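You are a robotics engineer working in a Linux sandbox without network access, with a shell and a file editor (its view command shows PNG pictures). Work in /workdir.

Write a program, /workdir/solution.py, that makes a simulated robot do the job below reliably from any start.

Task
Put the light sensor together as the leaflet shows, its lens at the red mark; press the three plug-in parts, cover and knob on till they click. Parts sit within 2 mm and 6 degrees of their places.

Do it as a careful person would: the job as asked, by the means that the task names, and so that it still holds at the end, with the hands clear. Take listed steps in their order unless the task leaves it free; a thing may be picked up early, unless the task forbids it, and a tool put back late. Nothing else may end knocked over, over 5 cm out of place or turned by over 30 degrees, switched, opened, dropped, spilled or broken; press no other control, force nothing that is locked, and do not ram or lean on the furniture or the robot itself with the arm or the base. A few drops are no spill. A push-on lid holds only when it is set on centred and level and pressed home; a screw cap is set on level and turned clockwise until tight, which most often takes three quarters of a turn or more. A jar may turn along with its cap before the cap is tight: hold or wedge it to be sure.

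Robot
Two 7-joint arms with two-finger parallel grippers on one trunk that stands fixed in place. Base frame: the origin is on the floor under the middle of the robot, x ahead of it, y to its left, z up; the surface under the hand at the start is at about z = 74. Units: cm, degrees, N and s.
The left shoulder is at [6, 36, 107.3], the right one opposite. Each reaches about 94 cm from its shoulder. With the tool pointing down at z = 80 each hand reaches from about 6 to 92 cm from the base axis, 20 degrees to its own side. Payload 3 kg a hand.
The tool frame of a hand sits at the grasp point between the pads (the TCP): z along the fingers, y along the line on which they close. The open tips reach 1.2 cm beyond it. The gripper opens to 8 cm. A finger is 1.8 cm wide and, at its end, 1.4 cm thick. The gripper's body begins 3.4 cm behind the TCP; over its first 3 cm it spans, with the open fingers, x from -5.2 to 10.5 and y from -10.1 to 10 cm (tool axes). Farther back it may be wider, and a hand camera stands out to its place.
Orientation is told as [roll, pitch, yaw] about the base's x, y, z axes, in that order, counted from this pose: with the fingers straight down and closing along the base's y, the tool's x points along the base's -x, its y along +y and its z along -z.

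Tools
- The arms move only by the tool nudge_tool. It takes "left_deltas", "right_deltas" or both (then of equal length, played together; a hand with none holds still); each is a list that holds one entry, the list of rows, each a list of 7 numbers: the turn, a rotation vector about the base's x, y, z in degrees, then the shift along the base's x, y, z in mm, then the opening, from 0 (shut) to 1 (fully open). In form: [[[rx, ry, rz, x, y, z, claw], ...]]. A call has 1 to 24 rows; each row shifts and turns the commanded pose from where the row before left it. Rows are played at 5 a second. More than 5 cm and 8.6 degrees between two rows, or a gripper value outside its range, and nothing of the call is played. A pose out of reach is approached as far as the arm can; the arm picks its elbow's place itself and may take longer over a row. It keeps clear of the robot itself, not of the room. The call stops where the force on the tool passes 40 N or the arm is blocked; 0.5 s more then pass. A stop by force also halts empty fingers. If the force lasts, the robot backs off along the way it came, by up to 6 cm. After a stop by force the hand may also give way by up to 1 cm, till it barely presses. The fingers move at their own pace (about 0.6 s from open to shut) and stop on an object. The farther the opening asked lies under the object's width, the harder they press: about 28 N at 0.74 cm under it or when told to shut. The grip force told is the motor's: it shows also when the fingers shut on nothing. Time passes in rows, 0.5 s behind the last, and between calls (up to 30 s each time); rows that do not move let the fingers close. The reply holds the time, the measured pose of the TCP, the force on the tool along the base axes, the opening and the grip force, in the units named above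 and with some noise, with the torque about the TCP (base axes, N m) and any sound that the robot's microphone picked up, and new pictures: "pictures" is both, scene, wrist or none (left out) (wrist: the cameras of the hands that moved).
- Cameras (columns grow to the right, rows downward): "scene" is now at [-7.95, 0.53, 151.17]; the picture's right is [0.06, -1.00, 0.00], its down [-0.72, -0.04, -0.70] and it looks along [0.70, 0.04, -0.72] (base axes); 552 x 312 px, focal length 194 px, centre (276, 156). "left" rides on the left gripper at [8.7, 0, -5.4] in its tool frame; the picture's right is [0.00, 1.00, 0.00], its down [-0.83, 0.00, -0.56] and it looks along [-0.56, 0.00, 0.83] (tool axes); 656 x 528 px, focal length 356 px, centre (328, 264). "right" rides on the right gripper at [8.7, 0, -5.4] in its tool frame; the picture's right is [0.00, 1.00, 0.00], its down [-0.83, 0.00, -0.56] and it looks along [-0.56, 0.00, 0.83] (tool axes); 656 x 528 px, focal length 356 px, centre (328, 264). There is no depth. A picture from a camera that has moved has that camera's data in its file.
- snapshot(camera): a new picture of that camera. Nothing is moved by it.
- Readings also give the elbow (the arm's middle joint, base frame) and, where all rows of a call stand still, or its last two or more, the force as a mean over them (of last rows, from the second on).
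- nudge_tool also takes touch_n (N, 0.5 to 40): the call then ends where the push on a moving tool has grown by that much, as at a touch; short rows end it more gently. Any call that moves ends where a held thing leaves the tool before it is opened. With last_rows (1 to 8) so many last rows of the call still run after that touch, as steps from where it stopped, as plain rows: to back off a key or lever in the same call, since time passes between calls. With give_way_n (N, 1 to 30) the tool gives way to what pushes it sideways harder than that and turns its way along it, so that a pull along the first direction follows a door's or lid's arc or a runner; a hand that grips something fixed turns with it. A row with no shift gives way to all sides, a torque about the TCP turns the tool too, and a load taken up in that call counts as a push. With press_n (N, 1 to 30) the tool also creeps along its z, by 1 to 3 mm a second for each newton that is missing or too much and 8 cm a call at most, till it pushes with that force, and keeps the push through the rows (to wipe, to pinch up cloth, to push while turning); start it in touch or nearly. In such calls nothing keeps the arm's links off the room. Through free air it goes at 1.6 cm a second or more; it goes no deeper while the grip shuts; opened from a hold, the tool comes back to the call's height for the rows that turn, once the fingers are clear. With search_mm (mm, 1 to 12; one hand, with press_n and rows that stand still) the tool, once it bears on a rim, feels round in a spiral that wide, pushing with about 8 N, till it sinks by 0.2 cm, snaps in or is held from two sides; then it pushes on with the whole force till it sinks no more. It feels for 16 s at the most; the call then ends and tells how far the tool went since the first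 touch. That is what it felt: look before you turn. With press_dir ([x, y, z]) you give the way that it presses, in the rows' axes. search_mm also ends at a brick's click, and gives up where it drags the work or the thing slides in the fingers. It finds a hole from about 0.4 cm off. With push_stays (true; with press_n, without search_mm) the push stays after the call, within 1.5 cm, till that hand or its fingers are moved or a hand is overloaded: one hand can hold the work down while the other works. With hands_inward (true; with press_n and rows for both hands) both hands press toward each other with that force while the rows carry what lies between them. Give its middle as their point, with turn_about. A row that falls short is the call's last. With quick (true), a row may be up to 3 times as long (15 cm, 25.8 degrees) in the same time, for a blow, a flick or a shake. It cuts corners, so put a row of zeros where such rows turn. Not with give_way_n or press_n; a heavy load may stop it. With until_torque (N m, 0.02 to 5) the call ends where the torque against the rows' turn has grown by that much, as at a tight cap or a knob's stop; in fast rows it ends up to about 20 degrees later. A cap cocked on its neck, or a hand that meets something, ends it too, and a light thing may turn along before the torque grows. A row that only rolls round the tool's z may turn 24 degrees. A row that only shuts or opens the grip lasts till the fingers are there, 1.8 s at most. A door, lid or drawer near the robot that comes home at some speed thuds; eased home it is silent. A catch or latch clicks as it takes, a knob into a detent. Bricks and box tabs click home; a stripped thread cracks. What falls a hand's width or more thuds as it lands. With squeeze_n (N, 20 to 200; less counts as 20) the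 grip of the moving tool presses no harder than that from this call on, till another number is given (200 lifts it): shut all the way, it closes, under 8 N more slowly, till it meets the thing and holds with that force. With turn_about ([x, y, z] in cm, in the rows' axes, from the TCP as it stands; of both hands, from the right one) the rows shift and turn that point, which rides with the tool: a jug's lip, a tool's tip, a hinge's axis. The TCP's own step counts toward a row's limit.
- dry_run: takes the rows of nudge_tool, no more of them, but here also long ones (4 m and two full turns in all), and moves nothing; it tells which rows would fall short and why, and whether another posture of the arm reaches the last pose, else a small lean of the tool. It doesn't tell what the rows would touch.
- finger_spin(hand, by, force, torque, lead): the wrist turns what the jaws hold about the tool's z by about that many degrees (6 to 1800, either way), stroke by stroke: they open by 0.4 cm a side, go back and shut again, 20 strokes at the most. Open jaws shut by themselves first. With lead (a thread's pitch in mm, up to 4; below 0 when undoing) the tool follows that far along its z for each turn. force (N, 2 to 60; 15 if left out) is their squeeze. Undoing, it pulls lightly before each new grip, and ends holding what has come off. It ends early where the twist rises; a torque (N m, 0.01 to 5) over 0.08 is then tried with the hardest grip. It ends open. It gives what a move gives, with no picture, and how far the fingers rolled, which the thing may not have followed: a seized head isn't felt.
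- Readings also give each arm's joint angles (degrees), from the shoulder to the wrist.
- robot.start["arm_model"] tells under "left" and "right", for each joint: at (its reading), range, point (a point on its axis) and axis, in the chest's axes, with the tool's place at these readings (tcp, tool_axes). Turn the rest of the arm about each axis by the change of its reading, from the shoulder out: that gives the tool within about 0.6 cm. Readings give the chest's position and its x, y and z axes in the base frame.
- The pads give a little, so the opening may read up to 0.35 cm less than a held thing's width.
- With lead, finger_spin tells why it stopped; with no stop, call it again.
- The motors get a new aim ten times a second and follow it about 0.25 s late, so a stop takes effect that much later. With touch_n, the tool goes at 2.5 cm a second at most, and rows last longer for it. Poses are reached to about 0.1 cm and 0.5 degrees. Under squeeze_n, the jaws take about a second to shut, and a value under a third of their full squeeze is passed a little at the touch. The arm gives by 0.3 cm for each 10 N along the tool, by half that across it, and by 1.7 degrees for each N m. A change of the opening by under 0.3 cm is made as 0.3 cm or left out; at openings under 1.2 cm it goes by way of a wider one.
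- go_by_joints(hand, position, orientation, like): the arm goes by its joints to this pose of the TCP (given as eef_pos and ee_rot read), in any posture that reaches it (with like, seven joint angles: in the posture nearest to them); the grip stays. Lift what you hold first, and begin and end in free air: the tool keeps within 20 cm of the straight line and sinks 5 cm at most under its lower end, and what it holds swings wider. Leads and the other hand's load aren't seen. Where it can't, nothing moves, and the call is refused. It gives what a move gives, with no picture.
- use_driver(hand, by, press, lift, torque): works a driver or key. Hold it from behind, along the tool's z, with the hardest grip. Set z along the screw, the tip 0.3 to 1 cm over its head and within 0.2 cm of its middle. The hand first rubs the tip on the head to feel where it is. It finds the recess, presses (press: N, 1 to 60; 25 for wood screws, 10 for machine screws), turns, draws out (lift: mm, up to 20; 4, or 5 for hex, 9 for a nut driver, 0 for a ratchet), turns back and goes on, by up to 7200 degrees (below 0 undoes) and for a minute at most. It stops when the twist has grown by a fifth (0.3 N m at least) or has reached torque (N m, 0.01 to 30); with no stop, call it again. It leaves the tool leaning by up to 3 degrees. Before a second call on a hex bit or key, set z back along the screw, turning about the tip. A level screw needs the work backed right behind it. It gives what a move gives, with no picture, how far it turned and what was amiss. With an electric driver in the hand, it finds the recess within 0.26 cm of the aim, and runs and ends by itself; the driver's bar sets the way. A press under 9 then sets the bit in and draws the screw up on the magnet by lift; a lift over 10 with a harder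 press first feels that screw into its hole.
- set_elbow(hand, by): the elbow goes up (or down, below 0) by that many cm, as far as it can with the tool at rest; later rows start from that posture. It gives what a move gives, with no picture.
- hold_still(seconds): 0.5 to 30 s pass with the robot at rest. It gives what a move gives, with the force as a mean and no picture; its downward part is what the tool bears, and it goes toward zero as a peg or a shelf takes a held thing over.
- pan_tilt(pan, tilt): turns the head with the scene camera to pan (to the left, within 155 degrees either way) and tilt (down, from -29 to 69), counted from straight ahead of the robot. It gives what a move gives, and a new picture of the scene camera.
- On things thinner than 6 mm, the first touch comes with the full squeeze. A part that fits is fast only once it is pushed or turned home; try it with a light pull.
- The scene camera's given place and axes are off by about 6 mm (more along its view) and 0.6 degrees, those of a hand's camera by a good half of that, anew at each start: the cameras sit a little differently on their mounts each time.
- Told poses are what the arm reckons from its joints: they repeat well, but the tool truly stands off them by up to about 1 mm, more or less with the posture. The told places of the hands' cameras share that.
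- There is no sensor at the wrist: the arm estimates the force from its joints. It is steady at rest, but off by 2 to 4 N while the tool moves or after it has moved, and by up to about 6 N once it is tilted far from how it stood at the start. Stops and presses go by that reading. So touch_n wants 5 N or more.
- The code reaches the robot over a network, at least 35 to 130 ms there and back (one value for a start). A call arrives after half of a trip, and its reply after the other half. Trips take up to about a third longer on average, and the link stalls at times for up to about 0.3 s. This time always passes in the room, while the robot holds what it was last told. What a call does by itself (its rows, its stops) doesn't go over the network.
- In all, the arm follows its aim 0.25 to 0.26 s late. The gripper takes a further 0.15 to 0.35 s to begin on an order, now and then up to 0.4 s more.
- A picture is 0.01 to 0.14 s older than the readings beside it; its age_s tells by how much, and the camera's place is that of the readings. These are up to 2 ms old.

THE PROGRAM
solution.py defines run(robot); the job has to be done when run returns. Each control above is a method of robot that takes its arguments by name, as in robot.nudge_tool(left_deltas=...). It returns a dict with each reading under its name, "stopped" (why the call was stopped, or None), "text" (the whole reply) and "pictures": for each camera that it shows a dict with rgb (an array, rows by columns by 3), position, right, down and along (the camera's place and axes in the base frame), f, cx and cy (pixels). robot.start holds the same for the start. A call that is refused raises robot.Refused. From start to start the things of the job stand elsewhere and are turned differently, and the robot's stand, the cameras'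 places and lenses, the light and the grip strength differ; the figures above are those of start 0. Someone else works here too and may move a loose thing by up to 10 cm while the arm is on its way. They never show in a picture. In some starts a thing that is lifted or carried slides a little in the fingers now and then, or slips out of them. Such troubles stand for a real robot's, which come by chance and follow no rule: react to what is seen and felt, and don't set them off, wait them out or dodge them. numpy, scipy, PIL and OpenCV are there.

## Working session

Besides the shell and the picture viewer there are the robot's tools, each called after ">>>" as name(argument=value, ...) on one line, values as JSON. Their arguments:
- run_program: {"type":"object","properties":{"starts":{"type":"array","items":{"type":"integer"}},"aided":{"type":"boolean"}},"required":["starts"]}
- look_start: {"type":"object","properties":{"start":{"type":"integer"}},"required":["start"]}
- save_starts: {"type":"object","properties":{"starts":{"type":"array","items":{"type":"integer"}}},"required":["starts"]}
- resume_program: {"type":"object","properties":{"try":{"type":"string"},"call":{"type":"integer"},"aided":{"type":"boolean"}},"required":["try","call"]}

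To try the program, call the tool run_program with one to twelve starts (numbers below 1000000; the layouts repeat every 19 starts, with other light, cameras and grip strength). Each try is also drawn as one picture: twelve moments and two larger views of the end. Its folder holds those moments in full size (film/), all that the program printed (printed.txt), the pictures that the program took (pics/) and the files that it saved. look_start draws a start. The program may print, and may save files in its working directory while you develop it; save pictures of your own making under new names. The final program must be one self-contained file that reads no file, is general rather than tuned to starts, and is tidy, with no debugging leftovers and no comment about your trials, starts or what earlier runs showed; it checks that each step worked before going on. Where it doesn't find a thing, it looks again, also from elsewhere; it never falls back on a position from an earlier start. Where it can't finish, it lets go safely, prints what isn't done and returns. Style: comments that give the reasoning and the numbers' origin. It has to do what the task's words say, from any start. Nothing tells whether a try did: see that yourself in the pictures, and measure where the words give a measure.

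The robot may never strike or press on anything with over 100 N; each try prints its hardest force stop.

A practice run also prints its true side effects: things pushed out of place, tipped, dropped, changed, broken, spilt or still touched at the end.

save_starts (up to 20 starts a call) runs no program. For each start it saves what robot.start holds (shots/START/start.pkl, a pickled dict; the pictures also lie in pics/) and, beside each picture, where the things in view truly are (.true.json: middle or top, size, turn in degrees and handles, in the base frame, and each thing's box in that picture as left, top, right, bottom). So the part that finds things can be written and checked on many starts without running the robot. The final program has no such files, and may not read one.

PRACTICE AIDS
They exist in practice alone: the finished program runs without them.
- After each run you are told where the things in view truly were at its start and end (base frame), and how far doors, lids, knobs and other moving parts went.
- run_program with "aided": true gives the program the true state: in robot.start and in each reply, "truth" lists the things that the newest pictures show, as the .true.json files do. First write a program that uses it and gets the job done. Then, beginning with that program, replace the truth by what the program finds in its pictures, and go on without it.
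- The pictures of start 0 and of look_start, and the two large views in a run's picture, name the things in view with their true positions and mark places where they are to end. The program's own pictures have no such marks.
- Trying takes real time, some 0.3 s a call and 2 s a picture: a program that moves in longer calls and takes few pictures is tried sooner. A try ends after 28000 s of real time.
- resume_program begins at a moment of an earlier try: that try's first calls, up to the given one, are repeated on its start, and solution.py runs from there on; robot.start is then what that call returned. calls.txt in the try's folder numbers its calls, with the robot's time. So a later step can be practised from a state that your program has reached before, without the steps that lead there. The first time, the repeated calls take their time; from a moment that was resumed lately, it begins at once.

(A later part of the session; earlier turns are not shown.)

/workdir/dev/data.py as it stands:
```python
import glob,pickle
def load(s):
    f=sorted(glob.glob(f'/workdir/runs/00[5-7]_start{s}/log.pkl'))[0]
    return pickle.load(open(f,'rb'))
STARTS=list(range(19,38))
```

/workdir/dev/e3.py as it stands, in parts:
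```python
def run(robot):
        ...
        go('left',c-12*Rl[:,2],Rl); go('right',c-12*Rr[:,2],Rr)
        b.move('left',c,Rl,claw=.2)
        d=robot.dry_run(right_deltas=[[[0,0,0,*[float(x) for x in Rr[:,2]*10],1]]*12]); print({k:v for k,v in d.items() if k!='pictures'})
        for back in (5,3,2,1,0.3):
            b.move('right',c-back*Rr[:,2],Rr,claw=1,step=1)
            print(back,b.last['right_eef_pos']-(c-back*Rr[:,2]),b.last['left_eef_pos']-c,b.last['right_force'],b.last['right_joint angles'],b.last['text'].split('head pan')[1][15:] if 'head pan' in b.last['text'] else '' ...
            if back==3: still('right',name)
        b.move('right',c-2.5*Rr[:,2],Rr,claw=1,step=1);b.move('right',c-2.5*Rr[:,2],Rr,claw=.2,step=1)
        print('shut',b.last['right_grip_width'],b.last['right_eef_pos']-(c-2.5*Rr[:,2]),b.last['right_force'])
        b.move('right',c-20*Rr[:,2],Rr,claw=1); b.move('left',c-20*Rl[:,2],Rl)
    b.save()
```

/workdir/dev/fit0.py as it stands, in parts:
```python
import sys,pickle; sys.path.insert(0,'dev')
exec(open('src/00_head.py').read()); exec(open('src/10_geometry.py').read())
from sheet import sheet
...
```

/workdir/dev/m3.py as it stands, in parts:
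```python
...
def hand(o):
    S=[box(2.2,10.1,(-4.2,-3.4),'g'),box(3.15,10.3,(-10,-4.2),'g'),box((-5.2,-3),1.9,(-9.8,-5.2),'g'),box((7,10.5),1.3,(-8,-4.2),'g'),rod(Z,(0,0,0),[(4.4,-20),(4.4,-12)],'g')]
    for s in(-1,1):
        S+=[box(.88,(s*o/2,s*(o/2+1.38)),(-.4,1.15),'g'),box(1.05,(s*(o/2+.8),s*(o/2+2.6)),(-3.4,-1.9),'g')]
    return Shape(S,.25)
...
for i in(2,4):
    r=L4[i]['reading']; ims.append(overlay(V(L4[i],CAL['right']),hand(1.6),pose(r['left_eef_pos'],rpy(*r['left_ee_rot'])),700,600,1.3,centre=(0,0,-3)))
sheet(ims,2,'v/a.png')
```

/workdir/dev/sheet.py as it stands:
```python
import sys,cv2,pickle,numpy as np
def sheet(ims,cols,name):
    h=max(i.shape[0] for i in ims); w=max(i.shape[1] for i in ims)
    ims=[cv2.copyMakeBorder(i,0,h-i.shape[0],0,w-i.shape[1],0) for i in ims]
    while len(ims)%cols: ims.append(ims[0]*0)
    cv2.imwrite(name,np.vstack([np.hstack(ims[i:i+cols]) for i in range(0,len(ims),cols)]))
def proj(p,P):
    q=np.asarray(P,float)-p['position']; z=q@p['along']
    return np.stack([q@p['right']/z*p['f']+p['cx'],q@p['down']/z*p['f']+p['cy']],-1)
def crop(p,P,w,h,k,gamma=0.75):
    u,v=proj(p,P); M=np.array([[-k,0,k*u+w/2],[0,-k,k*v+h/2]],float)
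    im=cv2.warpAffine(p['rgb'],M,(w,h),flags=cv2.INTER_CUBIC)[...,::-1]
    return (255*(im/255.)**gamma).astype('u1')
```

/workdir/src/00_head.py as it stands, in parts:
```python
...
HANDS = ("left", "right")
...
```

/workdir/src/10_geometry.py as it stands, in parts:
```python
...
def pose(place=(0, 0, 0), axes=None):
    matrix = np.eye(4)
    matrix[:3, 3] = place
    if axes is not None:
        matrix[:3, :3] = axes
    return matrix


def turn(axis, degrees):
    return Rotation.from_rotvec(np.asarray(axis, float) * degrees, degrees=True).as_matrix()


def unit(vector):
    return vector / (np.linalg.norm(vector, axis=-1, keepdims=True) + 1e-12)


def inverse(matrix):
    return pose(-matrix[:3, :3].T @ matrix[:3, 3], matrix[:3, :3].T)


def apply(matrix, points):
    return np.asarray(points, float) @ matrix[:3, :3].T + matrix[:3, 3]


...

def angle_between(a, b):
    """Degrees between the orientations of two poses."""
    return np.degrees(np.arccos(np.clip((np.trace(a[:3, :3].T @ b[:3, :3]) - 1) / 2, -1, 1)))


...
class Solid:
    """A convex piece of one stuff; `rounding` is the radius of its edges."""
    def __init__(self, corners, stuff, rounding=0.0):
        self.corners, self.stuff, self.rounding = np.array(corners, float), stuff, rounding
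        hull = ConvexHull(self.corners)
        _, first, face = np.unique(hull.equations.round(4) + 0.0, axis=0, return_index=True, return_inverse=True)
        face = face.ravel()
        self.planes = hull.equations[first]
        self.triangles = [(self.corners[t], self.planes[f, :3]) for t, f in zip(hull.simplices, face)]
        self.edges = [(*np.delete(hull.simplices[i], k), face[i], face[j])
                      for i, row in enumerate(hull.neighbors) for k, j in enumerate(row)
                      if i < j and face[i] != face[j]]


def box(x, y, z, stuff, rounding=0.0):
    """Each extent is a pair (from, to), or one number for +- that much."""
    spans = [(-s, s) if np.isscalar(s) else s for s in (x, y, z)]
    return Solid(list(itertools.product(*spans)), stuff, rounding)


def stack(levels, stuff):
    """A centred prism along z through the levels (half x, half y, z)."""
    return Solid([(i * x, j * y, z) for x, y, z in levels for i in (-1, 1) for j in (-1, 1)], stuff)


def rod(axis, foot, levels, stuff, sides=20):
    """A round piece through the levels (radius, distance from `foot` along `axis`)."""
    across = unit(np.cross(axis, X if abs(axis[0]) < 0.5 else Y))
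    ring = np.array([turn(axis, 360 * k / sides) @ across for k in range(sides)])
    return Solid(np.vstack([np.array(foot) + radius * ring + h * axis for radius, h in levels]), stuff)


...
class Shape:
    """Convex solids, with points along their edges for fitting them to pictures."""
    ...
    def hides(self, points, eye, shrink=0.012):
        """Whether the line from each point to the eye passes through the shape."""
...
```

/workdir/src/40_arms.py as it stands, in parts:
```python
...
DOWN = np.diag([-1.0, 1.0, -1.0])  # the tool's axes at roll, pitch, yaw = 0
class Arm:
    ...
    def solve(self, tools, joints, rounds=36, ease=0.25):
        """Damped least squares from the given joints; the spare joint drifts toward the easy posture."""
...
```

View /workdir/v/a.png

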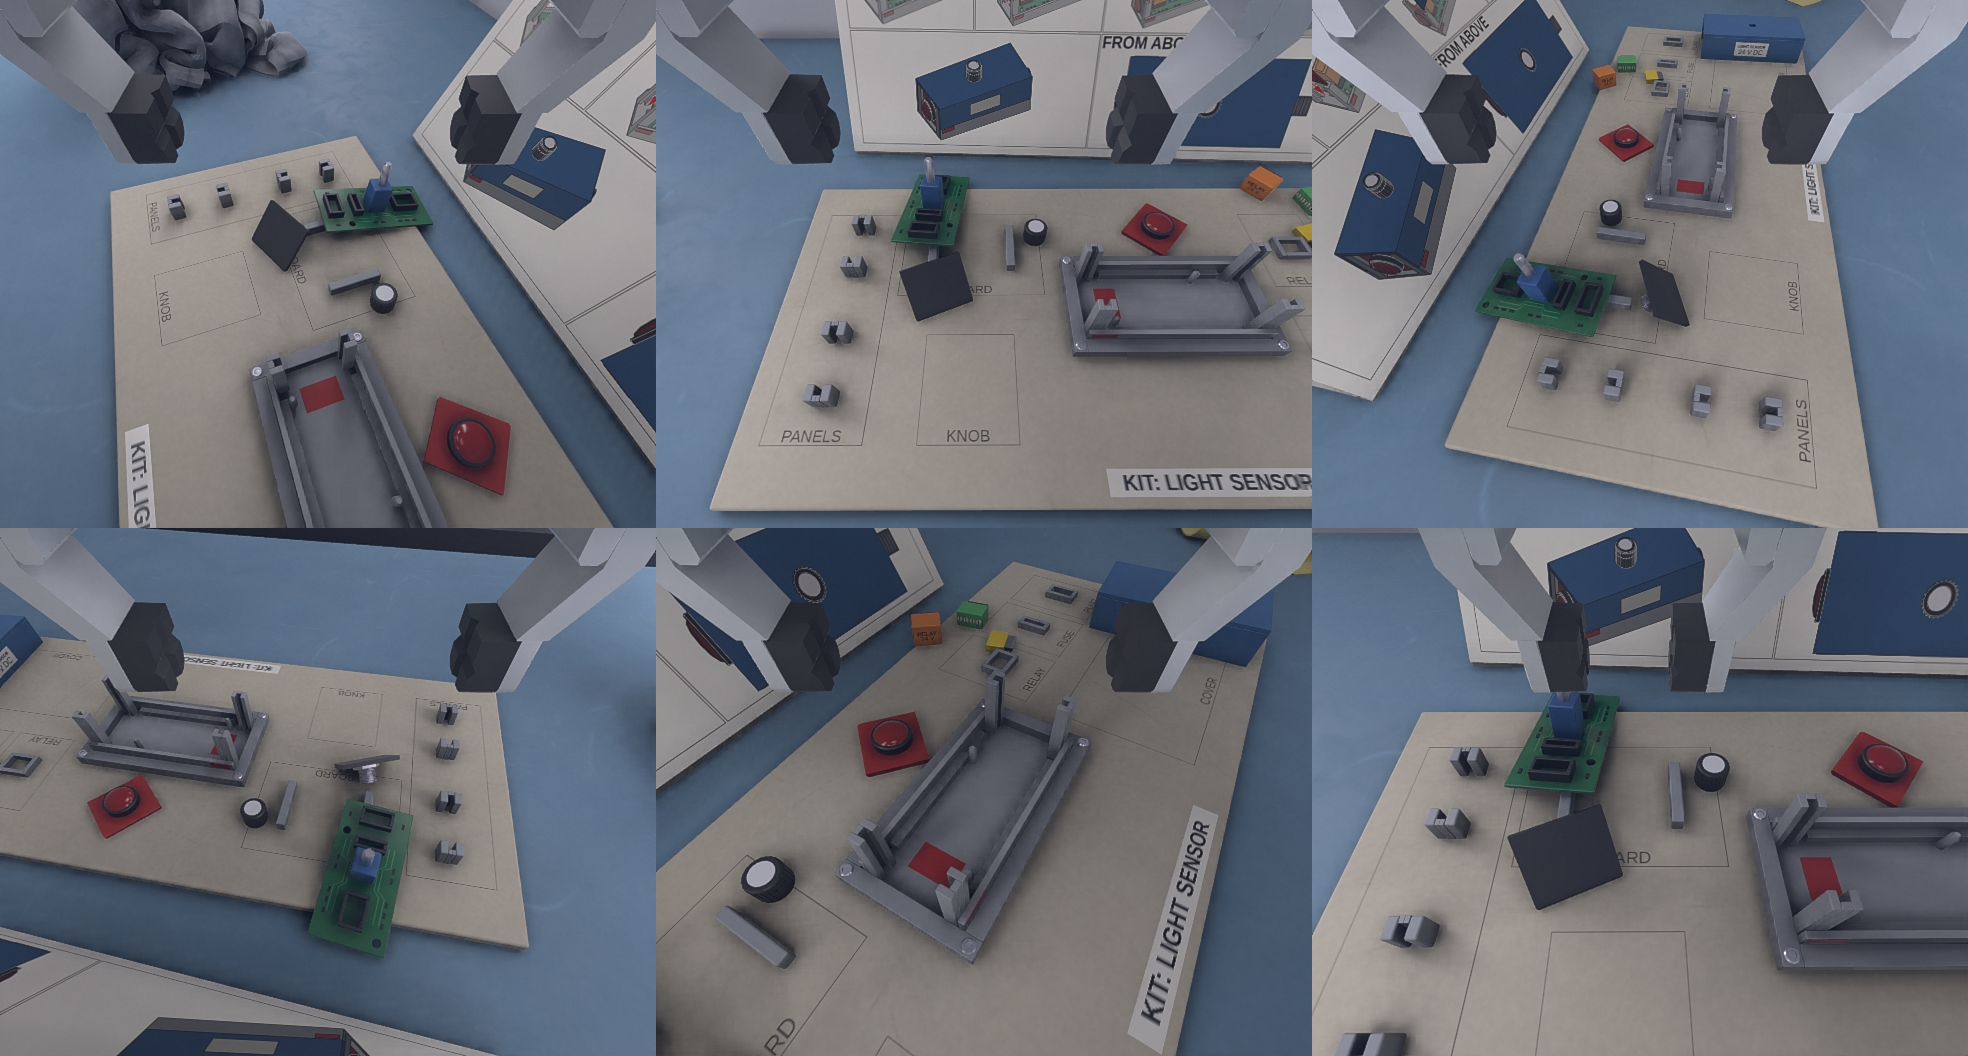

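```bash
cd /workdir && python - <<'E'
import re
s=open('src/10_geometry.py').read()
s=s.replace('''        self.edges = [(*np.delete(hull.simplices[i], k), face[i], face[j])
''','''        self.faces = []
        for f, plane in enumerate(self.planes):
            rim = self.corners[np.unique(hull.simplices[face == f])]
            spokes = rim - rim.mean(0)
            self.faces.append(rim[np.argsort(np.arctan2(np.cross(spokes[0], spokes) @ plane[:3], spokes @ spokes[0]))])
        self.edges = [(*np.delete(hull.simplices[i], k), face[i], face[j])
''')
s=s.replace('''def angle_between(a, b):''','''def from_twist(twist):
    """A small motion (shift, then rotation vector in radians) as a pose."""
    return pose(twist[:3], Rotation.from_rotvec(twist[3:]).as_matrix())


def to_twist(matrix):
    return np.r_[matrix[:3, 3], Rotation.from_matrix(matrix[:3, :3]).as_rotvec()]


def adjoint(matrix):
    """Turns a twist given in the pose's own axes into the same twist in the outer axes."""
    axes = matrix[:3, :3]
    return np.block([[axes, np.cross(matrix[:3, 3], axes.T).T], [np.zeros((3, 3)), axes]])


def angle_between(a, b):''')
open('src/10_geometry.py','w').write(s)
E
cat > src/25_hand.py <<'E'


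# The hand in its tool's axes, from the task's figures and from pictures taken by the other hand.
TIP = 1.15        # the pads end this far beyond the TCP
PAD_HALF = 0.88   # half a finger's width
CAMERA_PLACE = np.array([8.7, 0, -5.4])
CAMERA_WAY = np.array([-0.563, 0, 0.826])


def finger_solids():
    """One finger, with y counted outward from its pad's face."""
    def piece(levels, stuff):
        return Solid([(s * half, y, z) for z, half, inner, outer in levels for s in SIGNS for y in (inner, outer)], stuff)
    return [piece([(TIP, PAD_HALF, 0, 0.88), (-0.75, PAD_HALF, 0, 0.88)], "dark"),
            piece([(TIP, PAD_HALF, 0.88, 1.38), (-0.75, 1.0, 0.4, 1.9)], "grey"),
            piece([(-0.75, 1.0, 0.4, 1.9), (-2.0, 1.05, 1.0, 2.6), (-3.4, 1.05, 1.0, 2.6)], "grey")]


FINGER = Shape(finger_solids(), 0.2)
PALM = Shape([box(2.1, 10.3, (-12, -3.4), "grey"), box((-5.25, -2), 1.8, (-9, -4.5), "dark"),
              box((-7.5, 0), 7.5, (-16, -10.5), "grey"), rod(Z, (0, 0, 0), [(4.5, -20), (4.5, -10)], "grey", 12),
              box((2, 7), 0.6, (-10, -6.5), "dark"), box((7, 10.5), 1.4, (-8, -4.3), "dark")], 3)


def finger_poses(opening):
    return [pose(Y * opening / 2), pose(-Y * opening / 2, turn(Z, 180))]
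E
cat > src/30_view.py <<'E'


# --------------------------------------------------------------------------
# Pictures, and fitting the edges of shapes to them
# --------------------------------------------------------------------------

class View:
    """A picture and its camera's pose (x right, y down, z along)."""

    def __init__(self, picture, source, mount=np.eye(4)):
        self.source, self.focal = source, picture["f"]
        self.centre = np.array([picture["cx"], picture["cy"]]) - 0.5
        axes = np.column_stack([picture["right"], picture["down"], picture["along"]])
        self.told = pose(picture["position"], Rotation.from_matrix(axes).as_matrix())
        self.mount, self.slack = mount, np.zeros(6)
        self.image = cv2.GaussianBlur(picture["rgb"].astype(np.float32), (0, 0), 0.6)
        self.size = np.array(self.image.shape[1::-1])
        self.hands = []  # the shapes and poses of the robot's hands at that moment

    @property
    def camera(self):
        """The told pose, put right for how the camera sits on its mount and for the arm's own error."""
        return self.told @ self.mount @ from_twist(self.slack)

    def pixels(self, local):
        return local[..., :2] / np.maximum(local[..., 2:], 0.1) * self.focal + self.centre

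    def project(self, points):
        return self.pixels(apply(inverse(self.camera), points))

    def inside(self, pixels, border=0):
        return ((pixels >= border) & (pixels <= self.size - 1 - border)).all(-1)

    def read(self, layer, pixels):
        pixels = np.clip(np.rint(pixels).astype(int), 0, self.size - 1)
        return layer[pixels[..., 1], pixels[..., 0]]

    def draw(self, bodies):
        """What the given (shape, pose) pairs would cover: 1 / depth, and the stuff's index in STUFFS."""
        nearness, stuff = np.zeros(self.size[::-1], np.float32), np.full(self.size[::-1], -1, np.int8)
        for shape, place in bodies:
            local = inverse(self.camera) @ place
            eye = inverse(local)[:3, 3]
            for solid in shape.solids:
                for face, plane in zip(solid.faces, solid.planes):
                    height = plane[:3] @ eye + plane[3]
                    if height > 0.02:
                        slope = -(local[:3, :3] @ plane[:3]) / height
                        self._draw_face(apply(local, face), slope, nearness, stuff, STUFFS.index(solid.stuff))
        return nearness, stuff

    def _draw_face(self, rim, slope, nearness, stuff, index):
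        ahead = rim[:, 2] - 1
        if ahead.min() < 0:  # cut off what lies less than 1 cm before the camera
            kept = []
            for a, b, da, db in zip(rim, np.roll(rim, -1, 0), ahead, np.roll(ahead, -1)):
                kept += [a] * int(da >= 0) + ([a + (b - a) * da / (da - db)] if da * db < 0 else [])
            if len(kept) < 3:
                return
            rim = np.array(kept)
        rim = self.pixels(rim)
        (u0, v0), (u1, v1) = np.maximum(rim.min(0), 0).astype(int), np.minimum(rim.max(0) + 2, self.size).astype(int)
        if u1 > u0 and v1 > v0:
            mask = np.zeros((v1 - v0, u1 - u0), np.uint8)
            cv2.fillConvexPoly(mask, np.rint((rim - (u0, v0)) * 16).astype(np.int32), 1, shift=4)
            near = (slope[0] * (np.arange(u0, u1) - self.centre[0]) / self.focal + slope[2]).astype(np.float32) \
                + (slope[1] * (np.arange(v0, v1) - self.centre[1]) / self.focal).astype(np.float32)[:, None]
            mask = (mask > 0) & (near > nearness[v0:v1, u0:u1])
            nearness[v0:v1, u0:u1][mask], stuff[v0:v1, u0:u1][mask] = near[mask], index

    def blinds(self, bodies):
        """The depth beyond which the bodies and the hands hide things, grown by a few pixels."""
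        hands = cv2.dilate(self.draw(self.hands)[0], np.ones((7, 7), np.uint8))
        return 1 / (np.maximum(hands, cv2.dilate(self.draw(bodies)[0], np.ones((3, 3), np.uint8))) + 1e-4)

    def edges(self, shape, local, blinds):
        """The shape's edges that show, in the camera's axes: points, their ways, and which are outlines."""
        eye = inverse(local)[:3, 3]
        ray, (one, two) = unit(eye - shape.edge_points), shape.edge_normals
        facing_one, facing_two = (one * ray).sum(1), (two * ray).sum(1)
        outline = (facing_one > 0) != (facing_two > 0)
        shown = np.flatnonzero(outline | ((facing_one > 0.12) & (facing_two > 0.12) & shape.edge_sharp))
        points = apply(local, shape.edge_points[shown])
        pixels = self.pixels(points)
        shown = shown[(points[:, 2] > 2) & self.inside(pixels, 6) & (points[:, 2] < self.read(blinds, pixels) + 0.35)]
        shown = shown[~shape.hides(shape.edge_points[shown], eye)]
        # A rounded edge shows further in than the sharp corner would.
        corner, outward = one[shown] + two[shown], unit(np.cross(shape.edge_ways[shown], ray[shown]))
        outward *= np.sign((outward * corner).sum(1))[:, None]
        inset = shape.edge_rounding[shown] * (np.where(outline[shown, None], outward, unit(corner)) - corner)
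        return apply(local, shape.edge_points[shown] + inset), shape.edge_ways[shown] @ local[:3, :3].T, outline[shown]

    def pull(self, shape, place, blinds, reach):
        """How the picture's edges pull on the shape's, from about `reach` pixels away.

        Gives the normal equations (matrix, vector) for a twist of the shape in the camera's axes,
        and the share of its outline that lies on an edge."""
        points, ways, outline = self.edges(shape, inverse(self.camera) @ place, blinds)
        if len(points) < 4:
            return np.zeros((6, 6)), np.zeros(6), np.zeros(2)
        pixels = self.pixels(points)
        along = unit(self.pixels(points + 0.01 * ways) - pixels)
        across = along[:, ::-1] * (1, -1)
        steps = np.arange(-int(2.5 * reach + 2), int(2.5 * reach + 2) + 0.01, 0.5)
        profile = 0
        for aside in (-1.5, 0, 1.5):
            grid = (pixels[:, None] + steps[:, None] * across[:, None] + aside * along[:, None]).astype(np.float32)
            profile = profile + cv2.remap(self.image, grid, None, cv2.INTER_CUBIC, borderMode=cv2.BORDER_REPLICATE) / 3
        slope = np.linalg.norm(profile[:, 2:] - profile[:, :-2], axis=2)
        before, here, after = slope[:, :-2], slope[:, 1:-1], slope[:, 2:]
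        peak = (here >= before) & (here > after)
        offsets = steps[2:-2] + peak * 0.25 * (before - after) / (before - 2 * here + after - 1e-6)
        # Each peak votes by its strength (capped, so that a strong edge nearby doesn't win) and nearness.
        votes = peak * np.minimum(here, 25) ** 2 * np.exp(-offsets ** 2 / (2 * reach ** 2))
        total = votes.sum(1)
        miss = (votes * offsets).sum(1) / (total + 1e-9)
        found = total / (total + 25) / (1 + (miss / reach) ** 2)
        weight = found * np.where(outline, 1, 0.5) * EDGE_WEIGHT
        shift = np.column_stack([across, -(across * points[:, :2]).sum(1) / points[:, 2]]) * self.focal / points[:, 2:]
        rows = np.hstack([shift, np.cross(points, shift)])
        return rows.T @ (rows * weight[:, None]), rows.T @ (weight * miss), np.array([found[outline].sum(), outline.sum()])


# An edge point is good to about 0.3 pixels, but some 20 neighbours along an edge err alike.
EDGE_WEIGHT = 0.5
STUFFS = ["tray", "table", "grey", "metal", "white", "dark", "hole", "red", "orange", "yellow", "green", "board", "blue"]


def firmness(cm, degrees):
    """The weights of a twist that is expected to stay within about these bounds."""
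    return 1 / np.r_[np.broadcast_to(cm, 3), np.radians(np.broadcast_to(degrees, 3))] ** 2


# The task gives the cameras' error on their mounts and the arms' (up to 1 mm, changing with posture).
MOUNT_FIRMNESS, SLACK_FIRMNESS = firmness(0.35, 0.4), firmness(0.04, 0.05)


def adjust(shapes, places, firm, views, blinds, reaches, mounts=False, slack=False):
    """Moves shapes (and, if asked, the cameras) till their edges lie on the pictures'.

    `firm` holds each shape near its given place (see firmness; None: it stays there). Gives the
    new places and, for each shape, the share of its outline that was found."""
    given, places = list(places), list(places)
    sources = sorted({view.source for view in views}) if mounts else []
    blocks = ([("shape", i) for i, f in enumerate(firm) if f is not None] + [("mount", s) for s in sources]
              + [("slack", k) for k in range(len(views)) if slack])
    at = {block: slice(6 * n, 6 * n + 6) for n, block in enumerate(blocks)}
    pivots = [pose(shape.middle) for shape in shapes]
    for reach in reaches:
        weights, state = np.zeros((2, 6 * len(blocks)))
        for (kind, key), span in at.items():
            if kind == "shape":
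                weights[span] = firm[key]
                state[span] = to_twist(inverse(given[key] @ pivots[key]) @ places[key] @ pivots[key])
            elif kind == "mount":
                weights[span] = MOUNT_FIRMNESS
                state[span] = to_twist(next(view.mount for view in views if view.source == key))
            else:
                weights[span], state[span] = SLACK_FIRMNESS, views[key].slack
        matrix, vector, found = np.diag(weights), -weights * state, np.zeros((len(shapes), 2))
        for (k, view), (i, shape) in itertools.product(enumerate(views), enumerate(shapes)):
            pulls, push, share = view.pull(shape, places[i], blinds[k], reach)
            found[i] += share
            chain = np.zeros((6, len(vector)))
            for block, effect in ((("shape", i), adjoint(inverse(view.camera) @ places[i] @ pivots[i])),
                                  (("mount", view.source), -np.eye(6)), (("slack", k), -np.eye(6))):
                if block in at:
                    chain[:, at[block]] = effect
            matrix += chain.T @ pulls @ chain
            vector += chain.T @ push
        step = np.linalg.solve(matrix, vector)
        for (kind, key), span in at.items():
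            if kind == "shape":
                places[key] = places[key] @ pivots[key] @ from_twist(step[span]) @ inverse(pivots[key])
            elif kind == "mount":
                for view in views:
                    if view.source == key:
                        view.mount = view.mount @ from_twist(step[span])
            else:
                views[key].slack = views[key].slack + step[span]
    return places, found[:, 0] / (found[:, 1] + 1)


def from_above(views, height, xs, ys, layers, hidden):
    """The median over the views of a layer of each, on a level grid (rows: xs); NaN where none sees it."""
    grid = np.stack([*np.meshgrid(xs, ys, indexing="ij"), np.full((len(xs), len(ys)), height)], -1)
    stacked = []
    for view, layer, blinds in zip(views, layers, hidden):
        local = apply(inverse(view.camera), grid)
        pixels = view.pixels(local)
        seen = view.inside(pixels) & (local[..., 2] > 2) & (local[..., 2] < view.read(blinds, pixels) + 0.5)
        stacked.append(np.ma.array(view.read(layer, pixels), mask=~seen))
    return np.ma.median(np.ma.stack(stacked), axis=0).filled(np.nan)


def find_tray(views, table_height):
    """The kit board, as the rectangle whose rim is warmer in colour than the table round it."""
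    cell, band = 0.5, 2.0
    xs, ys = np.arange(20, 120, cell), np.arange(-70, 70, cell)
    warmth = []
    for view in views:
        layer = np.log((view.image[..., 0] + 5) / (view.image[..., 2] + 5))
        warmth.append(layer)
    plan = from_above(views, table_height + TRAY_THICKNESS, xs, ys, warmth, [view.blinds([]) for view in views])
    low, high = np.nanpercentile(plan, [25, 90])
    plan = np.nan_to_num(np.clip((plan - low) / (high - low), 0, 1) - 0.5).astype(np.float32)
    span = np.arange(-30, 30.1, cell)
    offsets = np.stack(np.meshgrid(span, span, indexing="ij"), -1)
    best = (0, None)
    for yaw in range(-90, 90, 2):
        beyond = (np.abs(offsets @ turn(Z, yaw)[:2, :2]) - TRAY_HALF).max(-1)
        inner, outer = (beyond < 0) & (beyond > -band), (beyond > 0) & (beyond < band)
        score = cv2.filter2D(plan, -1, inner / inner.sum() - outer / outer.sum(), borderType=cv2.BORDER_CONSTANT)
        i, j = np.unravel_index(score.argmax(), score.shape)
        if score[i, j] > best[0]:
            best = (score[i, j], pose((xs[i], ys[j], table_height + TRAY_THICKNESS), turn(Z, yaw)))
    return best
E
cat > dev/lib.py <<'E'
import sys,glob,time,pickle,os; sys.path.insert(0,'/workdir/dev')
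for f in sorted(glob.glob('/workdir/src/*.py')): exec(compile(open(f).read(),f,'exec'))
from data import *
from sheet import sheet
np.set_printoptions(precision=3,suppress=True,linewidth=200)
def tool_of(r,h): return pose(r[h+'_eef_pos'],Rotation.from_euler('xyz',r[h+'_ee_rot'],degrees=True).as_matrix()@DOWN)
def mkview(p):
    v=View(p,p['cam']); r=p['reading']; v.tag=p['tag']; v.raw=p['rgb']; v.reading=r
    for h in HANDS:
        T=tool_of(r,h); v.hands+=[(FINGER,T@f) for f in finger_poses(r[h+'_grip_width'])]
        if h!=p['cam']: v.hands.append((PALM,T))
    return v
def truth(log):
    t={}
    for p in log:
        for x in p['reading'].get('truth',[]): t[x['name']]=x
    return t
def overlay(v,bodies,centre=None,w=656,h=528,k=1,blinds=None,gamma=.7,rad=1.):
    u=v.centre if centre is None else v.project(np.array([centre]))[0]; M=np.array([[-k,0,k*u[0]+w/2],[0,-k,k*u[1]+h/2]])
    im=cv2.warpAffine(v.raw,M,(w,h),flags=cv2.INTER_CUBIC)[...,::-1]; im=(255*(im/255.)**gamma).astype('u1')
    if blinds is None: blinds=np.full(v.size[::-1],1e4)
    for sh,T in bodies:
        P,_,o=v.edges(sh,inverse(v.camera)@T,blinds)
        for p,s in zip(v.pixels(P)@M[:,:2].T+M[:,2],o): cv2.circle(im,tuple((p*8).astype(int)),int(8*rad),(255,0,255) if s else (0,255,255),-1,cv2.LINE_AA,3)
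    return im
E
cat > dev/t1.py <<'E'
exec(open('/workdir/dev/lib.py').read())
for s in STARTS:
    log=load(s); vs=[mkview(p) for p in log]; tr=truth(log)['sensor kit board']['centre']; t=time.time()
    a,Ta=find_tray(vs[:1],74); b,Tb=find_tray(vs[:3],74); c,Tc=find_tray([v for v in vs if v.tag=='survey'],74)
    print(s,*[f"{x:.2f} {(T[:2,3]-tr[:2]).round(1)} {np.degrees(to_twist(T)[5]):.0f}|" for x,T in((a,Ta),(b,Tb),(c,Tc))],round(time.time()-t,1))
E
export OMP_NUM_THREADS=1; python dev/t1.py
```

```text
19 0.74 [ 0.5 -1.5] 0| 0.80 [ 0.5 -0.5] 0| 0.91 [0.  0.5] 0| 1.5
20 0.75 [-1.5  0. ] 0| 0.77 [-0.5  0. ] 0| 0.86 [0. 0.] 0| 1.8
21 0.65 [0.5 0.5] 0| 0.80 [0. 0.] 0| 0.88 [0. 0.] 0| 1.6
22 0.77 [-2.  1.] 0| 0.64 [0.  0.5] 0| 0.93 [0. 0.] 0| 1.2
23 0.65 [-1.5 -0.5] 0| 0.68 [-0.5  0. ] 0| 0.81 [0. 0.] 0| 1.5
24 0.68 [0.  1.5] 0| 0.71 [0.  0.5] 0| 0.84 [0. 0.] 0| 1.4
25 0.72 [0.5 1. ] 0| 0.73 [0.5 0. ] 0| 0.89 [0. 0.] 0| 1.8
26 0.64 [0. 0.] 0| 0.82 [0.  0.5] 0| 0.84 [0.  0.5] 0| 1.8
27 0.70 [-0.5  1. ] 0| 0.68 [0.  0.5] 0| 0.79 [0.  0.5] 0| 1.7
28 0.60 [0. 0.] 0| 0.75 [0. 0.] 0| 0.86 [0.  0.5] 0| 1.6
29 0.68 [ 0. -1.] 0| 0.79 [ 0.  -0.5] 0| 0.87 [0. 0.] 0| 1.6
30 0.70 [-1. -1.] 0| 0.76 [ 0.  -0.5] 0| 0.88 [0. 0.] 0| 1.3
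31 0.62 [0.  0.5] 0| 0.82 [0.  0.5] 0| 0.84 [0. 0.] 0| 2.1
32 0.59 [1.5 0. ] 0| 0.79 [-0.5  0. ] 0| 0.91 [0. 0.] 0| 1.8
33 0.66 [-0.5  0.5] 0| 0.77 [-0.5  0. ] 0| 0.78 [0. 0.] 0| 1.7
34 0.70 [-0.5  0. ] 0| 0.84 [0. 0.] 0| 0.91 [0. 0.] 0| 1.8
35 0.67 [-1.  -0.5] 0| 0.78 [-0.5  0. ] 0| 0.75 [0. 0.] 0| 1.8
36 0.72 [0. 0.] 0| 0.84 [0. 0.] 0| 0.90 [0. 0.] 0| 1.4
37 0.73 [ 0.5 -1. ] 0| 0.82 [ 0.  -0.5] 0| 0.85 [0. 0.] 0| 1.3
```

```bash
cd /workdir && cat > dev/t2.py <<'E'
exec(open('/workdir/dev/lib.py').read())
SLAB=Shape([box(*TRAY_HALF,(-TRAY_THICKNESS,0),"tray")],0.5)
out={}
for s in STARTS:
    log=load(s); vs=[mkview(p) for p in log]; tr=truth(log)['sensor kit board']['centre']; t=time.time()
    vs=vs[3:]; c,T=find_tray([v for v in vs if v.tag=='survey'],74)
    bl=[v.blinds([]) for v in vs]
    (T,),f0=adjust([SLAB],[T],[firmness(1,(.3,.3,2))],vs,bl,(8,6,4,3,2),mounts=True)
    bl=[v.blinds([(SHAPES['tray'],T),(SHAPES['base'],T)]) for v in vs]
    (T,B),f=adjust([SHAPES['tray'],SHAPES['base']],[T,T],[firmness(1,(.3,.3,2)),firmness(.2,(.3,.3,1))],vs,bl,(2,1.5,1,.7,.7),mounts=True,slack=True)
    dg=np.r_[1,1,1,57.3,57.3,57.3]
    print(s,f0.round(2),f.round(2),(to_twist(T)*dg-np.r_[tr[:2],74.8,0,0,0]).round(2),(to_twist(inverse(T)@B)*dg).round(2),(np.std([v.slack for v in vs],0)*dg).round(2),round(time.time()-t,1))
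    out[s]=dict(T=T,B=B,cams=[(v.mount,v.slack) for v in vs])
pickle.dump(out,open('dev/cal.pkl','wb'))
E
export OMP_NUM_THREADS=1; python dev/t2.py
```

```text
19 [0.84] [0.58 0.65] [ 0.02  0.03 -0.05  0.01  0.05  0.02] [-0.    0.    0.06  0.08 -0.08 -0.  ] [0.02 0.02 0.03 0.04 0.01 0.01] 2.2
20 [0.76] [0.62 0.74] [ 0.03  0.05  0.05 -0.04 -0.14 -0.06] [ 0.   -0.    0.06  0.04 -0.02 -0.01] [0.04 0.04 0.04 0.04 0.01 0.03] 2.2
21 [0.85] [0.65 0.74] [-0.01 -0.   -0.26 -0.1  -0.    0.05] [ 0.    0.    0.07  0.06 -0.12 -0.01] [0.03 0.04 0.03 0.04 0.03 0.02] 2.2
22 [0.87] [0.67 0.75] [-0.02  0.05 -0.1  -0.    0.06  0.09] [ 0.   -0.01  0.06  0.05 -0.13 -0.01] [0.03 0.03 0.04 0.04 0.02 0.02] 2.0
23 [0.75] [0.63 0.75] [-0.04  0.01 -0.3   0.04  0.09  0.46] [-0.    0.    0.06  0.07 -0.09 -0.01] [0.05 0.03 0.02 0.05 0.03 0.02] 1.5
24 [0.84] [0.65 0.75] [-0.04  0.05 -0.11 -0.1   0.16  0.17] [ 0.   -0.01  0.06  0.04 -0.11 -0.01] [0.02 0.03 0.04 0.04 0.01 0.02] 1.4
25 [0.83] [0.66 0.75] [-0.05  0.   -0.02 -0.05  0.09 -0.21] [-0.   -0.01  0.06  0.01 -0.08  0.  ] [0.03 0.03 0.03 0.05 0.03 0.02] 1.4
26 [0.84] [0.61 0.68] [-0.02  0.04  0.03  0.04  0.11 -0.26] [ 0.   -0.    0.07  0.08 -0.04  0.  ] [0.03 0.03 0.02 0.04 0.02 0.01] 1.4
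27 [0.83] [0.62 0.73] [-0.02  0.09 -0.13  0.04  0.01  0.05] [-0.   -0.01  0.07  0.04 -0.05 -0.  ] [0.01 0.03 0.03 0.05 0.03 0.03] 1.6
28 [0.83] [0.67 0.78] [-0.03  0.06 -0.24  0.01 -0.01  0.22] [ 0.   -0.    0.06  0.03 -0.07 -0.02] [0.02 0.03 0.03 0.05 0.02 0.02] 1.4
29 [0.83] [0.62 0.69] [ 0.   -0.02 -0.31 -0.01 -0.14  0.22] [ 0.   -0.    0.07  0.06 -0.05 -0.01] [0.03 0.02 0.03 0.04 0.03 0.02] 1.5
30 [0.8] [0.66 0.76] [ 0.04  0.16 -0.39  0.07 -0.03 -0.15] [-0.   -0.01  0.07  0.06 -0.1   0.  ] [0.04 0.04 0.03 0.05 0.02 0.02] 1.8
31 [0.82] [0.65 0.74] [-0.04  0.09 -0.25  0.03  0.08  0.22] [ 0.    0.    0.06  0.06 -0.14 -0.  ] [0.04 0.04 0.03 0.05 0.02 0.01] 1.4
32 [0.88] [0.67 0.72] [ 0.01  0.07 -0.17  0.09  0.01 -0.12] [ 0.   -0.    0.08  0.08 -0.09  0.02] [0.04 0.04 0.04 0.05 0.03 0.02] 1.4
33 [0.8] [0.62 0.73] [-0.06  0.05 -0.55  0.09  0.17  0.31] [-0.    0.01  0.07  0.08 -0.09  0.  ] [0.03 0.02 0.02 0.05 0.03 0.02] 1.6
34 [0.85] [0.66 0.73] [-0.    0.01 -0.16  0.    0.01  0.03] [-0.    0.    0.07  0.08 -0.12 -0.  ] [0.04 0.03 0.04 0.04 0.03 0.02] 1.4
35 [0.85] [0.68 0.75] [-0.01  0.01 -0.9  -0.09  0.02 -0.01] [-0.    0.01  0.07  0.07 -0.16 -0.02] [0.04 0.03 0.04 0.05 0.02 0.02] 1.6
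36 [0.84] [0.64 0.75] [ 0.03  0.05  0.11  0.   -0.05 -0.21] [ 0.   -0.01  0.06  0.05 -0.07 -0.02] [0.02 0.03 0.03 0.04 0.02 0.02] 1.5
37 [0.88] [0.66 0.73] [-0.01  0.05 -0.06 -0.03  0.1  -0.05] [-0.   -0.    0.07  0.08 -0.16 -0.01] [0.03 0.03 0.03 0.05 0.02 0.02] 1.5
```

```bash
cd /workdir && cat > dev/t3.py <<'E'
exec(open('/workdir/dev/lib.py').read())
SLAB=Shape([box(*TRAY_HALF,(-TRAY_THICKNESS,0),"tray")],0.5)
out={}
for s in STARTS:
    log=load(s); vs=[mkview(p) for p in log]; tr=truth(log)['sensor kit board']['centre']; t=time.time()
    vs=vs[3:]; c,T=find_tray([v for v in vs if v.tag=='survey'],74)
    bl=[v.blinds([]) for v in vs]
    (T,),f0=adjust([SLAB],[T],[firmness((1,1,.01),(.03,.03,2))],vs,bl,(8,6,4,3,2),mounts=True)
    bl=[v.blinds([(SHAPES['tray'],T),(SHAPES['base'],T)]) for v in vs]
    (T,B),f=adjust([SHAPES['tray'],SHAPES['base']],[T,T],[firmness((1,1,.01),(.03,.03,2)),firmness(.2,(.3,.3,1))],vs,bl,(2,1.5,1,.7,.7),mounts=True,slack=True)
    out[s]=dict(T=T,B=B,cams=[(v.mount,v.slack) for v in vs])
pickle.dump(out,open('dev/cal.pkl','wb'))
E
cat >> dev/lib.py <<'E'
def scene(s):
    log=load(s); vs=[mkview(p) for p in log[3:]]; c=pickle.load(open('/workdir/dev/cal.pkl','rb'))[s]
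    for v,(m,k) in zip(vs,c['cams']): v.mount,v.slack=m,k
    return log,vs,c['T'],c['B']
E
export OMP_NUM_THREADS=1; python dev/t3.py; cat > dev/t4.py <<'E'
exec(open('/workdir/dev/lib.py').read())
log,vs,T,B=scene(33)
ims=[]
for v in (vs[0],vs[5]):
    sl=v.slack; v.slack=np.zeros(6)
    for sh,F in v.hands[:2]:
        ims.append(overlay(v,[(sh,F)],apply(F,[0,.8,-.3]),650,650,4.5,rad=1.5))
print([ (to_twist(inverse(tool_of(v.reading,v.source))@v.told)*[1,1,1,57.3,57.3,57.3]).round(2) for v in vs])
print([v.reading[v.source+'_grip_width'] for v in vs])
sheet(ims,2,'v/a.png')
E
python dev/t4.py
```

```text
[array([  8.69,   0.08,  -5.34, -26.95, -26.88,  87.15]), array([  8.73,  -0.01,  -5.35, -26.92, -26.68,  87.12]), array([  8.68,  -0.06,  -5.39, -26.68, -26.72,  87.13]), array([  8.6 ,   0.01,  -5.33, -26.66, -26.94,  87.09]), array([  8.68,  -0.08,  -5.37, -26.75, -26.66,  87.1 ]), array([  8.72,   0.  ,  -5.37, -26.88, -26.67,  87.19]), array([  8.64,   0.05,  -5.35, -26.78, -26.69,  87.16]), array([  8.63,   0.  ,  -5.31, -26.86, -26.76,  87.12]), array([  8.67,  -0.02,  -5.32, -26.94, -26.89,  87.08]), array([  8.69,  -0.  ,  -5.35, -26.68, -26.9 ,  87.11]), array([  8.65,  -0.04,  -5.3 , -26.93, -26.87,  87.12]), array([  8.62,  -0.03,  -5.31, -26.89, -26.66,  87.11])]
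[8.01, 8.01, 8.01, 8.01, 8.01, 2.38, 8.01, 8.01, 8.01, 8.01, 8.01, 2.38]
```

View /workdir/v/a.png

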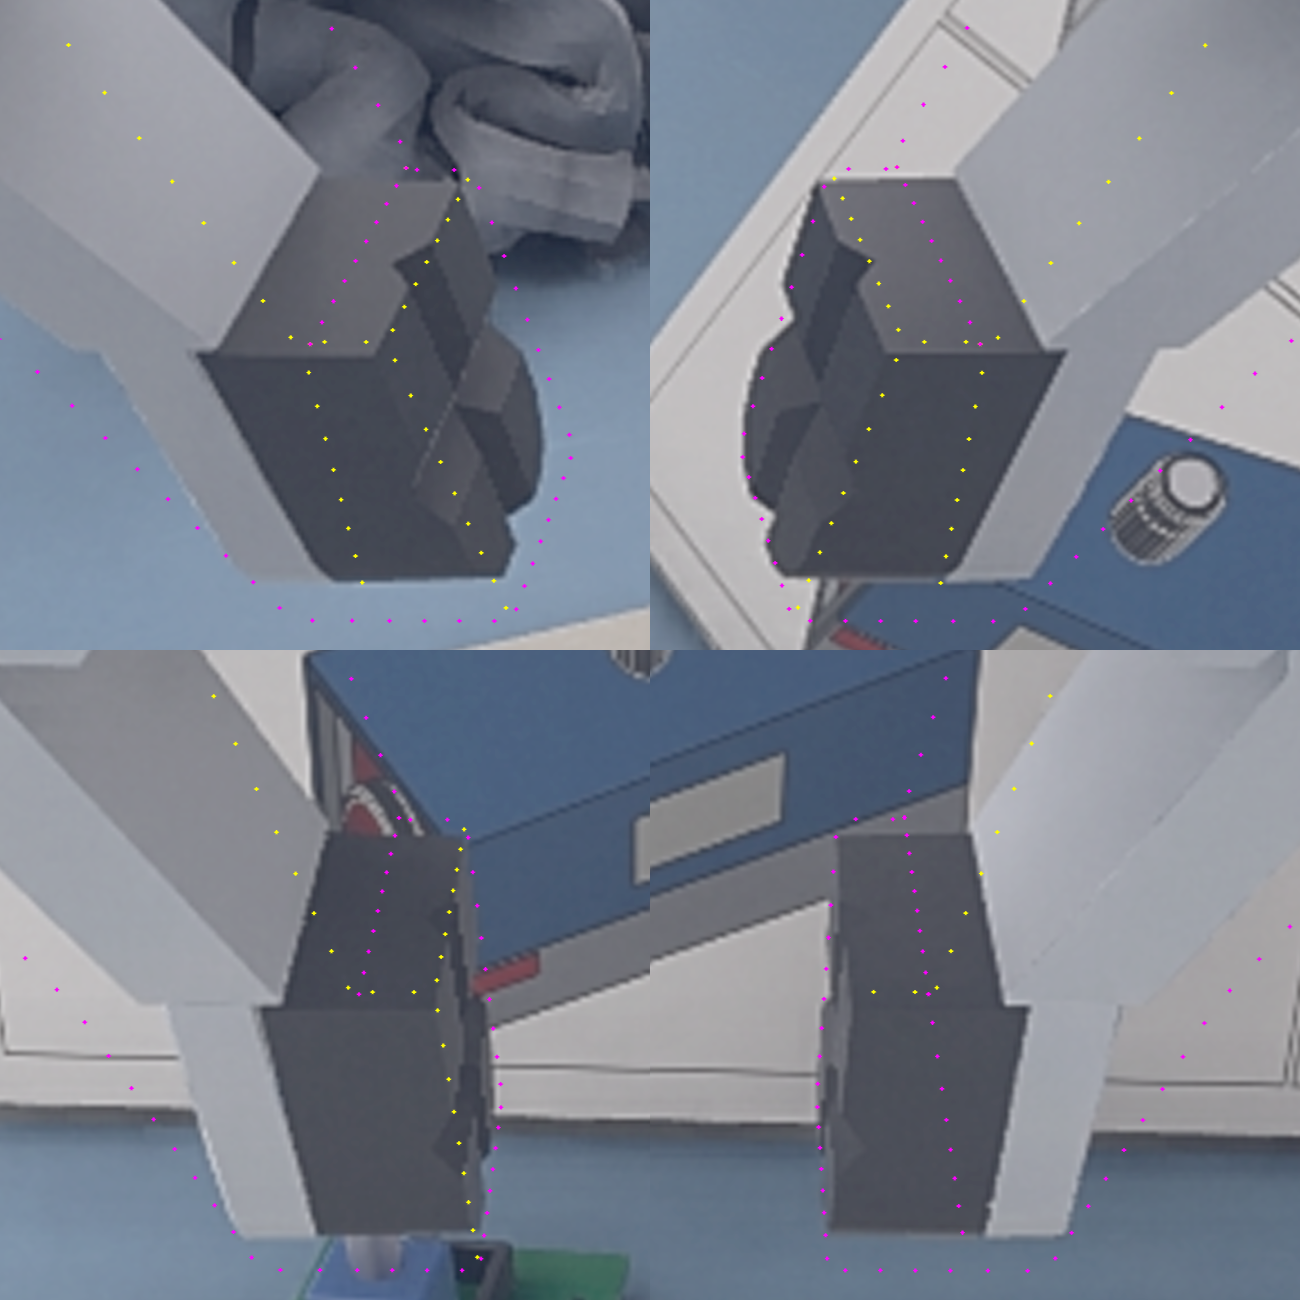

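```bash
cd /workdir && cat > dev/t5.py <<'E'
exec(open('/workdir/dev/lib.py').read())
from scipy.optimize import least_squares
Xs={h:[] for h in HANDS}
for s in STARTS[:6]:
    log,vs,T,B=scene(s)
    print([np.mean([to_twist(inverse(tool_of(v.reading,h))@v.told)*[1,1,1,57.3,57.3,57.3] for v in vs[k:k+4]],0).round(2) for h,k in zip(HANDS,(0,6))])
log,vs,T,B=scene(33)
X0=from_twist(np.mean([to_twist(inverse(tool_of(v.reading,'left'))@v.told) for v in vs[:4]],0))
A=[(195,352),(377,355),(333,579),(505,575),(245,579),(100,352),(322,178),(462,180),(218,347),(78,350),(145,0),(0,287)]
Bp=[(260,358),(437,358),(317,583),(478,580),(240,585),(168,355),(328,183),(465,185),(283,352),(138,352),(205,0),(0,200)]
for a,b in zip(A,Bp):
    def res(p):
        out=[]
        for v,q in((vs[0],a),(vs[5],b)):
            v.slack=np.zeros(6); F=v.hands[0][1]; u=v.project(apply(F,[[0,.8,-.3]]))[0]; px=u-(np.array(q)-325)/4.5
            out+=list(v.pixels(apply(inverse(X0@v.mount),p+[0,v.reading['left_grip_width']/2,0]))-px)
        return out
    r=least_squares(res,np.zeros(3)); print(a,r.x.round(2),abs(r.fun).max().round(1))
E
python dev/t5.py
```

```text
[array([  8.66,  -0.01,  -5.38, -26.79, -26.78,  87.06]), array([  8.66,  -0.01,  -5.31, -26.79, -26.77,  87.07])]
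[array([  8.67,   0.01,  -5.38, -26.81, -26.83,  87.05]), array([  8.66,  -0.  ,  -5.3 , -26.8 , -26.8 ,  87.08])]
[array([  8.65,  -0.01,  -5.35, -26.8 , -26.82,  87.13]), array([  8.66,  -0.  ,  -5.3 , -26.81, -26.82,  87.12])]
[array([  8.68,   0.01,  -5.36, -26.81, -26.8 ,  87.1 ]), array([  8.66,  -0.  ,  -5.32, -26.79, -26.84,  87.1 ])]
[array([  8.68,   0.01,  -5.38, -26.81, -26.79,  87.04]), array([  8.66,  -0.01,  -5.3 , -26.8 , -26.78,  87.04])]
[array([  8.7 ,  -0.  ,  -5.38, -26.8 , -26.8 ,  87.06]), array([  8.64,   0.  ,  -5.31, -26.81, -26.8 ,  87.09])]
(195, 352) [ 0.99  0.89 -0.75] 0.1
(377, 355) [ 0.92 -0.02 -0.69] 0.2
(333, 579) [0.78 0.97 0.92] 0.1
(505, 575) [0.56 0.01 1.08] 0.0
(245, 579) [0.97 1.38 0.77] 0.1
(100, 352) [ 1.03  1.36 -0.78] 0.2
(322, 178) [-0.81  0.8  -0.72] 0.0
(462, 180) [-0.87  0.   -0.68] 0.0
(218, 347) [ 0.97  0.77 -0.76] 0.0
(78, 350) [ 0.91  1.56 -0.71] 0.4
(145, 0) [-0.63  1.22 -1.76] 0.5
(0, 287) [-0.61  2.79 -0.44] 10.2
```

```bash
cd /workdir && cat > dev/t6.py <<'E'
exec(open('/workdir/dev/lib.py').read())
from scipy.optimize import least_squares
X0=from_twist(np.r_[8.66,0,-5.34,np.radians([-26.8,-26.8,87.08])])
print(X0)
V=[]
for s in STARTS:
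    log,vs,T,B=scene(s); V+=[vs[i] for i in(0,1,3,5,6,7,9,11)]
p0=dict(a0=.9,a1=.88,z0=-.72,z1=.87,u1=.9,u2=.95,u3=1.38,u4=1.38,u5=.8,u6=1.22,u7=1.56,u8=2.6,ab=.9,a2=.9)
K=list(p0)
def segs(p):
    p=dict(zip(K,p)); g=lambda k:p[k]
    return np.array([[(g('a0'),.15,g('z0')),(g('a0'),g('u1')-.1,g('z0'))],[(g('a0'),g('u1'),g('z0')),(g('a1'),g('u2'),g('z1'))],[(g('a1'),.15,g('z1')),(g('a1'),g('u4'),g('z1'))],
      [(g('a0'),g('u3'),g('z0')),(g('a1'),g('u4'),g('z1'))],[(-g('ab'),.1,g('z0')),(-g('ab'),g('u5'),g('z0'))],[(g('a0'),g('u5'),g('z0')),(-g('ab'),g('u5'),g('z0'))],
      [(-g('ab'),g('u5'),g('z0')),(-g('a2'),g('u6'),-1.76)],[(g('a0'),g('u7'),g('z0')),(g('a2'),g('u8'),-1.76)]])
t=np.linspace(.12,.88,6)[None,:,None]
def pts(p): S=segs(p); return (S[:,:1]*(1-t)+S[:,1:]*t).reshape(-1,3),np.repeat(unit(S[:,1]-S[:,0]),6,0)
p=np.array([p0[k] for k in K])
def loc(v,P,sg): return apply(inverse(X0@v.mount),(P+[0,v.reading[v.source+'_grip_width']/2,0])*[1,sg,1])
for reach in(4,3,2,2):
    P,W=pts(p); obs=[]
    for v in V:
        for sg in(1,-1):
            uv=v.pixels(loc(v,P,sg)); al=unit(v.pixels(loc(v,P+.01*W,sg))-uv); n=al[:,::-1]*[1,-1]; st=np.arange(-2*reach,2*reach+.01,.25)
            g=(uv[:,None]+st[:,None]*n[:,None]).astype('f4'); pr=cv2.remap(v.image,g,None,cv2.INTER_CUBIC); sl=np.linalg.norm(pr[:,4:]-pr[:,:-4],axis=2)*np.exp(-st[2:-2]**2/8/reach**2)
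            obs.append((v,sg,uv+st[2:-2][sl.argmax(1)][:,None]*n,n,sl.max(1)>5))
    def res(q):
        P,_=pts(q); return np.r_[np.concatenate([((v.pixels(loc(v,P,sg))-uv)*n).sum(1)*ok for v,sg,uv,n,ok in obs]),(q-[p0[k] for k in K])*30]
    r=least_squares(res,p,loss='soft_l1'); p=r.x
    print(dict(zip(K,p.round(3).tolist())),np.median(abs(r.fun)).round(2))
R=r.fun[:-len(K)].reshape(len(V),2,8,6); print(np.median(R,(0,3)).round(2)); print(np.median(R[3::4],(0,3)).round(2)); print(R.mean(3).std(0).round(2))
E
OMP_NUM_THREADS=1 python dev/t6.py
```

```text
[[-0.    -0.827 -0.562  8.66 ]
 [ 1.    -0.    -0.     0.   ]
 [-0.    -0.562  0.827 -5.34 ]
 [ 0.     0.     0.     1.   ]]
{'a0': 0.879, 'a1': 0.921, 'z0': -0.668, 'z1': 0.872, 'u1': 0.968, 'u2': 0.943, 'u3': 1.466, 'u4': 1.432, 'u5': 0.806, 'u6': 1.387, 'u7': 1.612, 'u8': 2.199, 'ab': 0.817, 'a2': 0.985} 0.91
{'a0': 0.907, 'a1': 0.908, 'z0': -0.656, 'z1': 0.887, 'u1': 0.953, 'u2': 0.949, 'u3': 1.45, 'u4': 1.441, 'u5': 0.813, 'u6': 1.411, 'u7': 1.586, 'u8': 2.225, 'ab': 0.83, 'a2': 0.995} 0.86
{'a0': 0.924, 'a1': 0.899, 'z0': -0.65, 'z1': 0.895, 'u1': 0.945, 'u2': 0.953, 'u3': 1.439, 'u4': 1.446, 'u5': 0.817, 'u6': 1.409, 'u7': 1.563, 'u8': 2.235, 'ab': 0.841, 'a2': 0.987} 0.77
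{'a0': 0.933, 'a1': 0.893, 'z0': -0.646, 'z1': 0.9, 'u1': 0.94, 'u2': 0.956, 'u3': 1.433, 'u4': 1.449, 'u5': 0.82, 'u6': 1.407, 'u7': 1.55, 'u8': 2.242, 'ab': 0.849, 'a2': 0.981} 0.75
[[ 0.   -0.02  0.    0.   -0.5  -0.28  0.28  0.  ]
 [ 0.   -0.19 -0.    0.    0.26  0.02 -0.24  0.07]]
[[ 0.   -0.19 -0.01 -0.03 -0.5   0.06  0.52  0.22]
 [ 0.   -0.05  0.    0.    0.26 -0.06 -0.28  0.  ]]
[[0.73 0.96 1.27 0.9  1.6  1.43 1.01 1.12]
 [0.73 0.85 1.32 0.85 1.71 1.38 0.95 1.04]]
```

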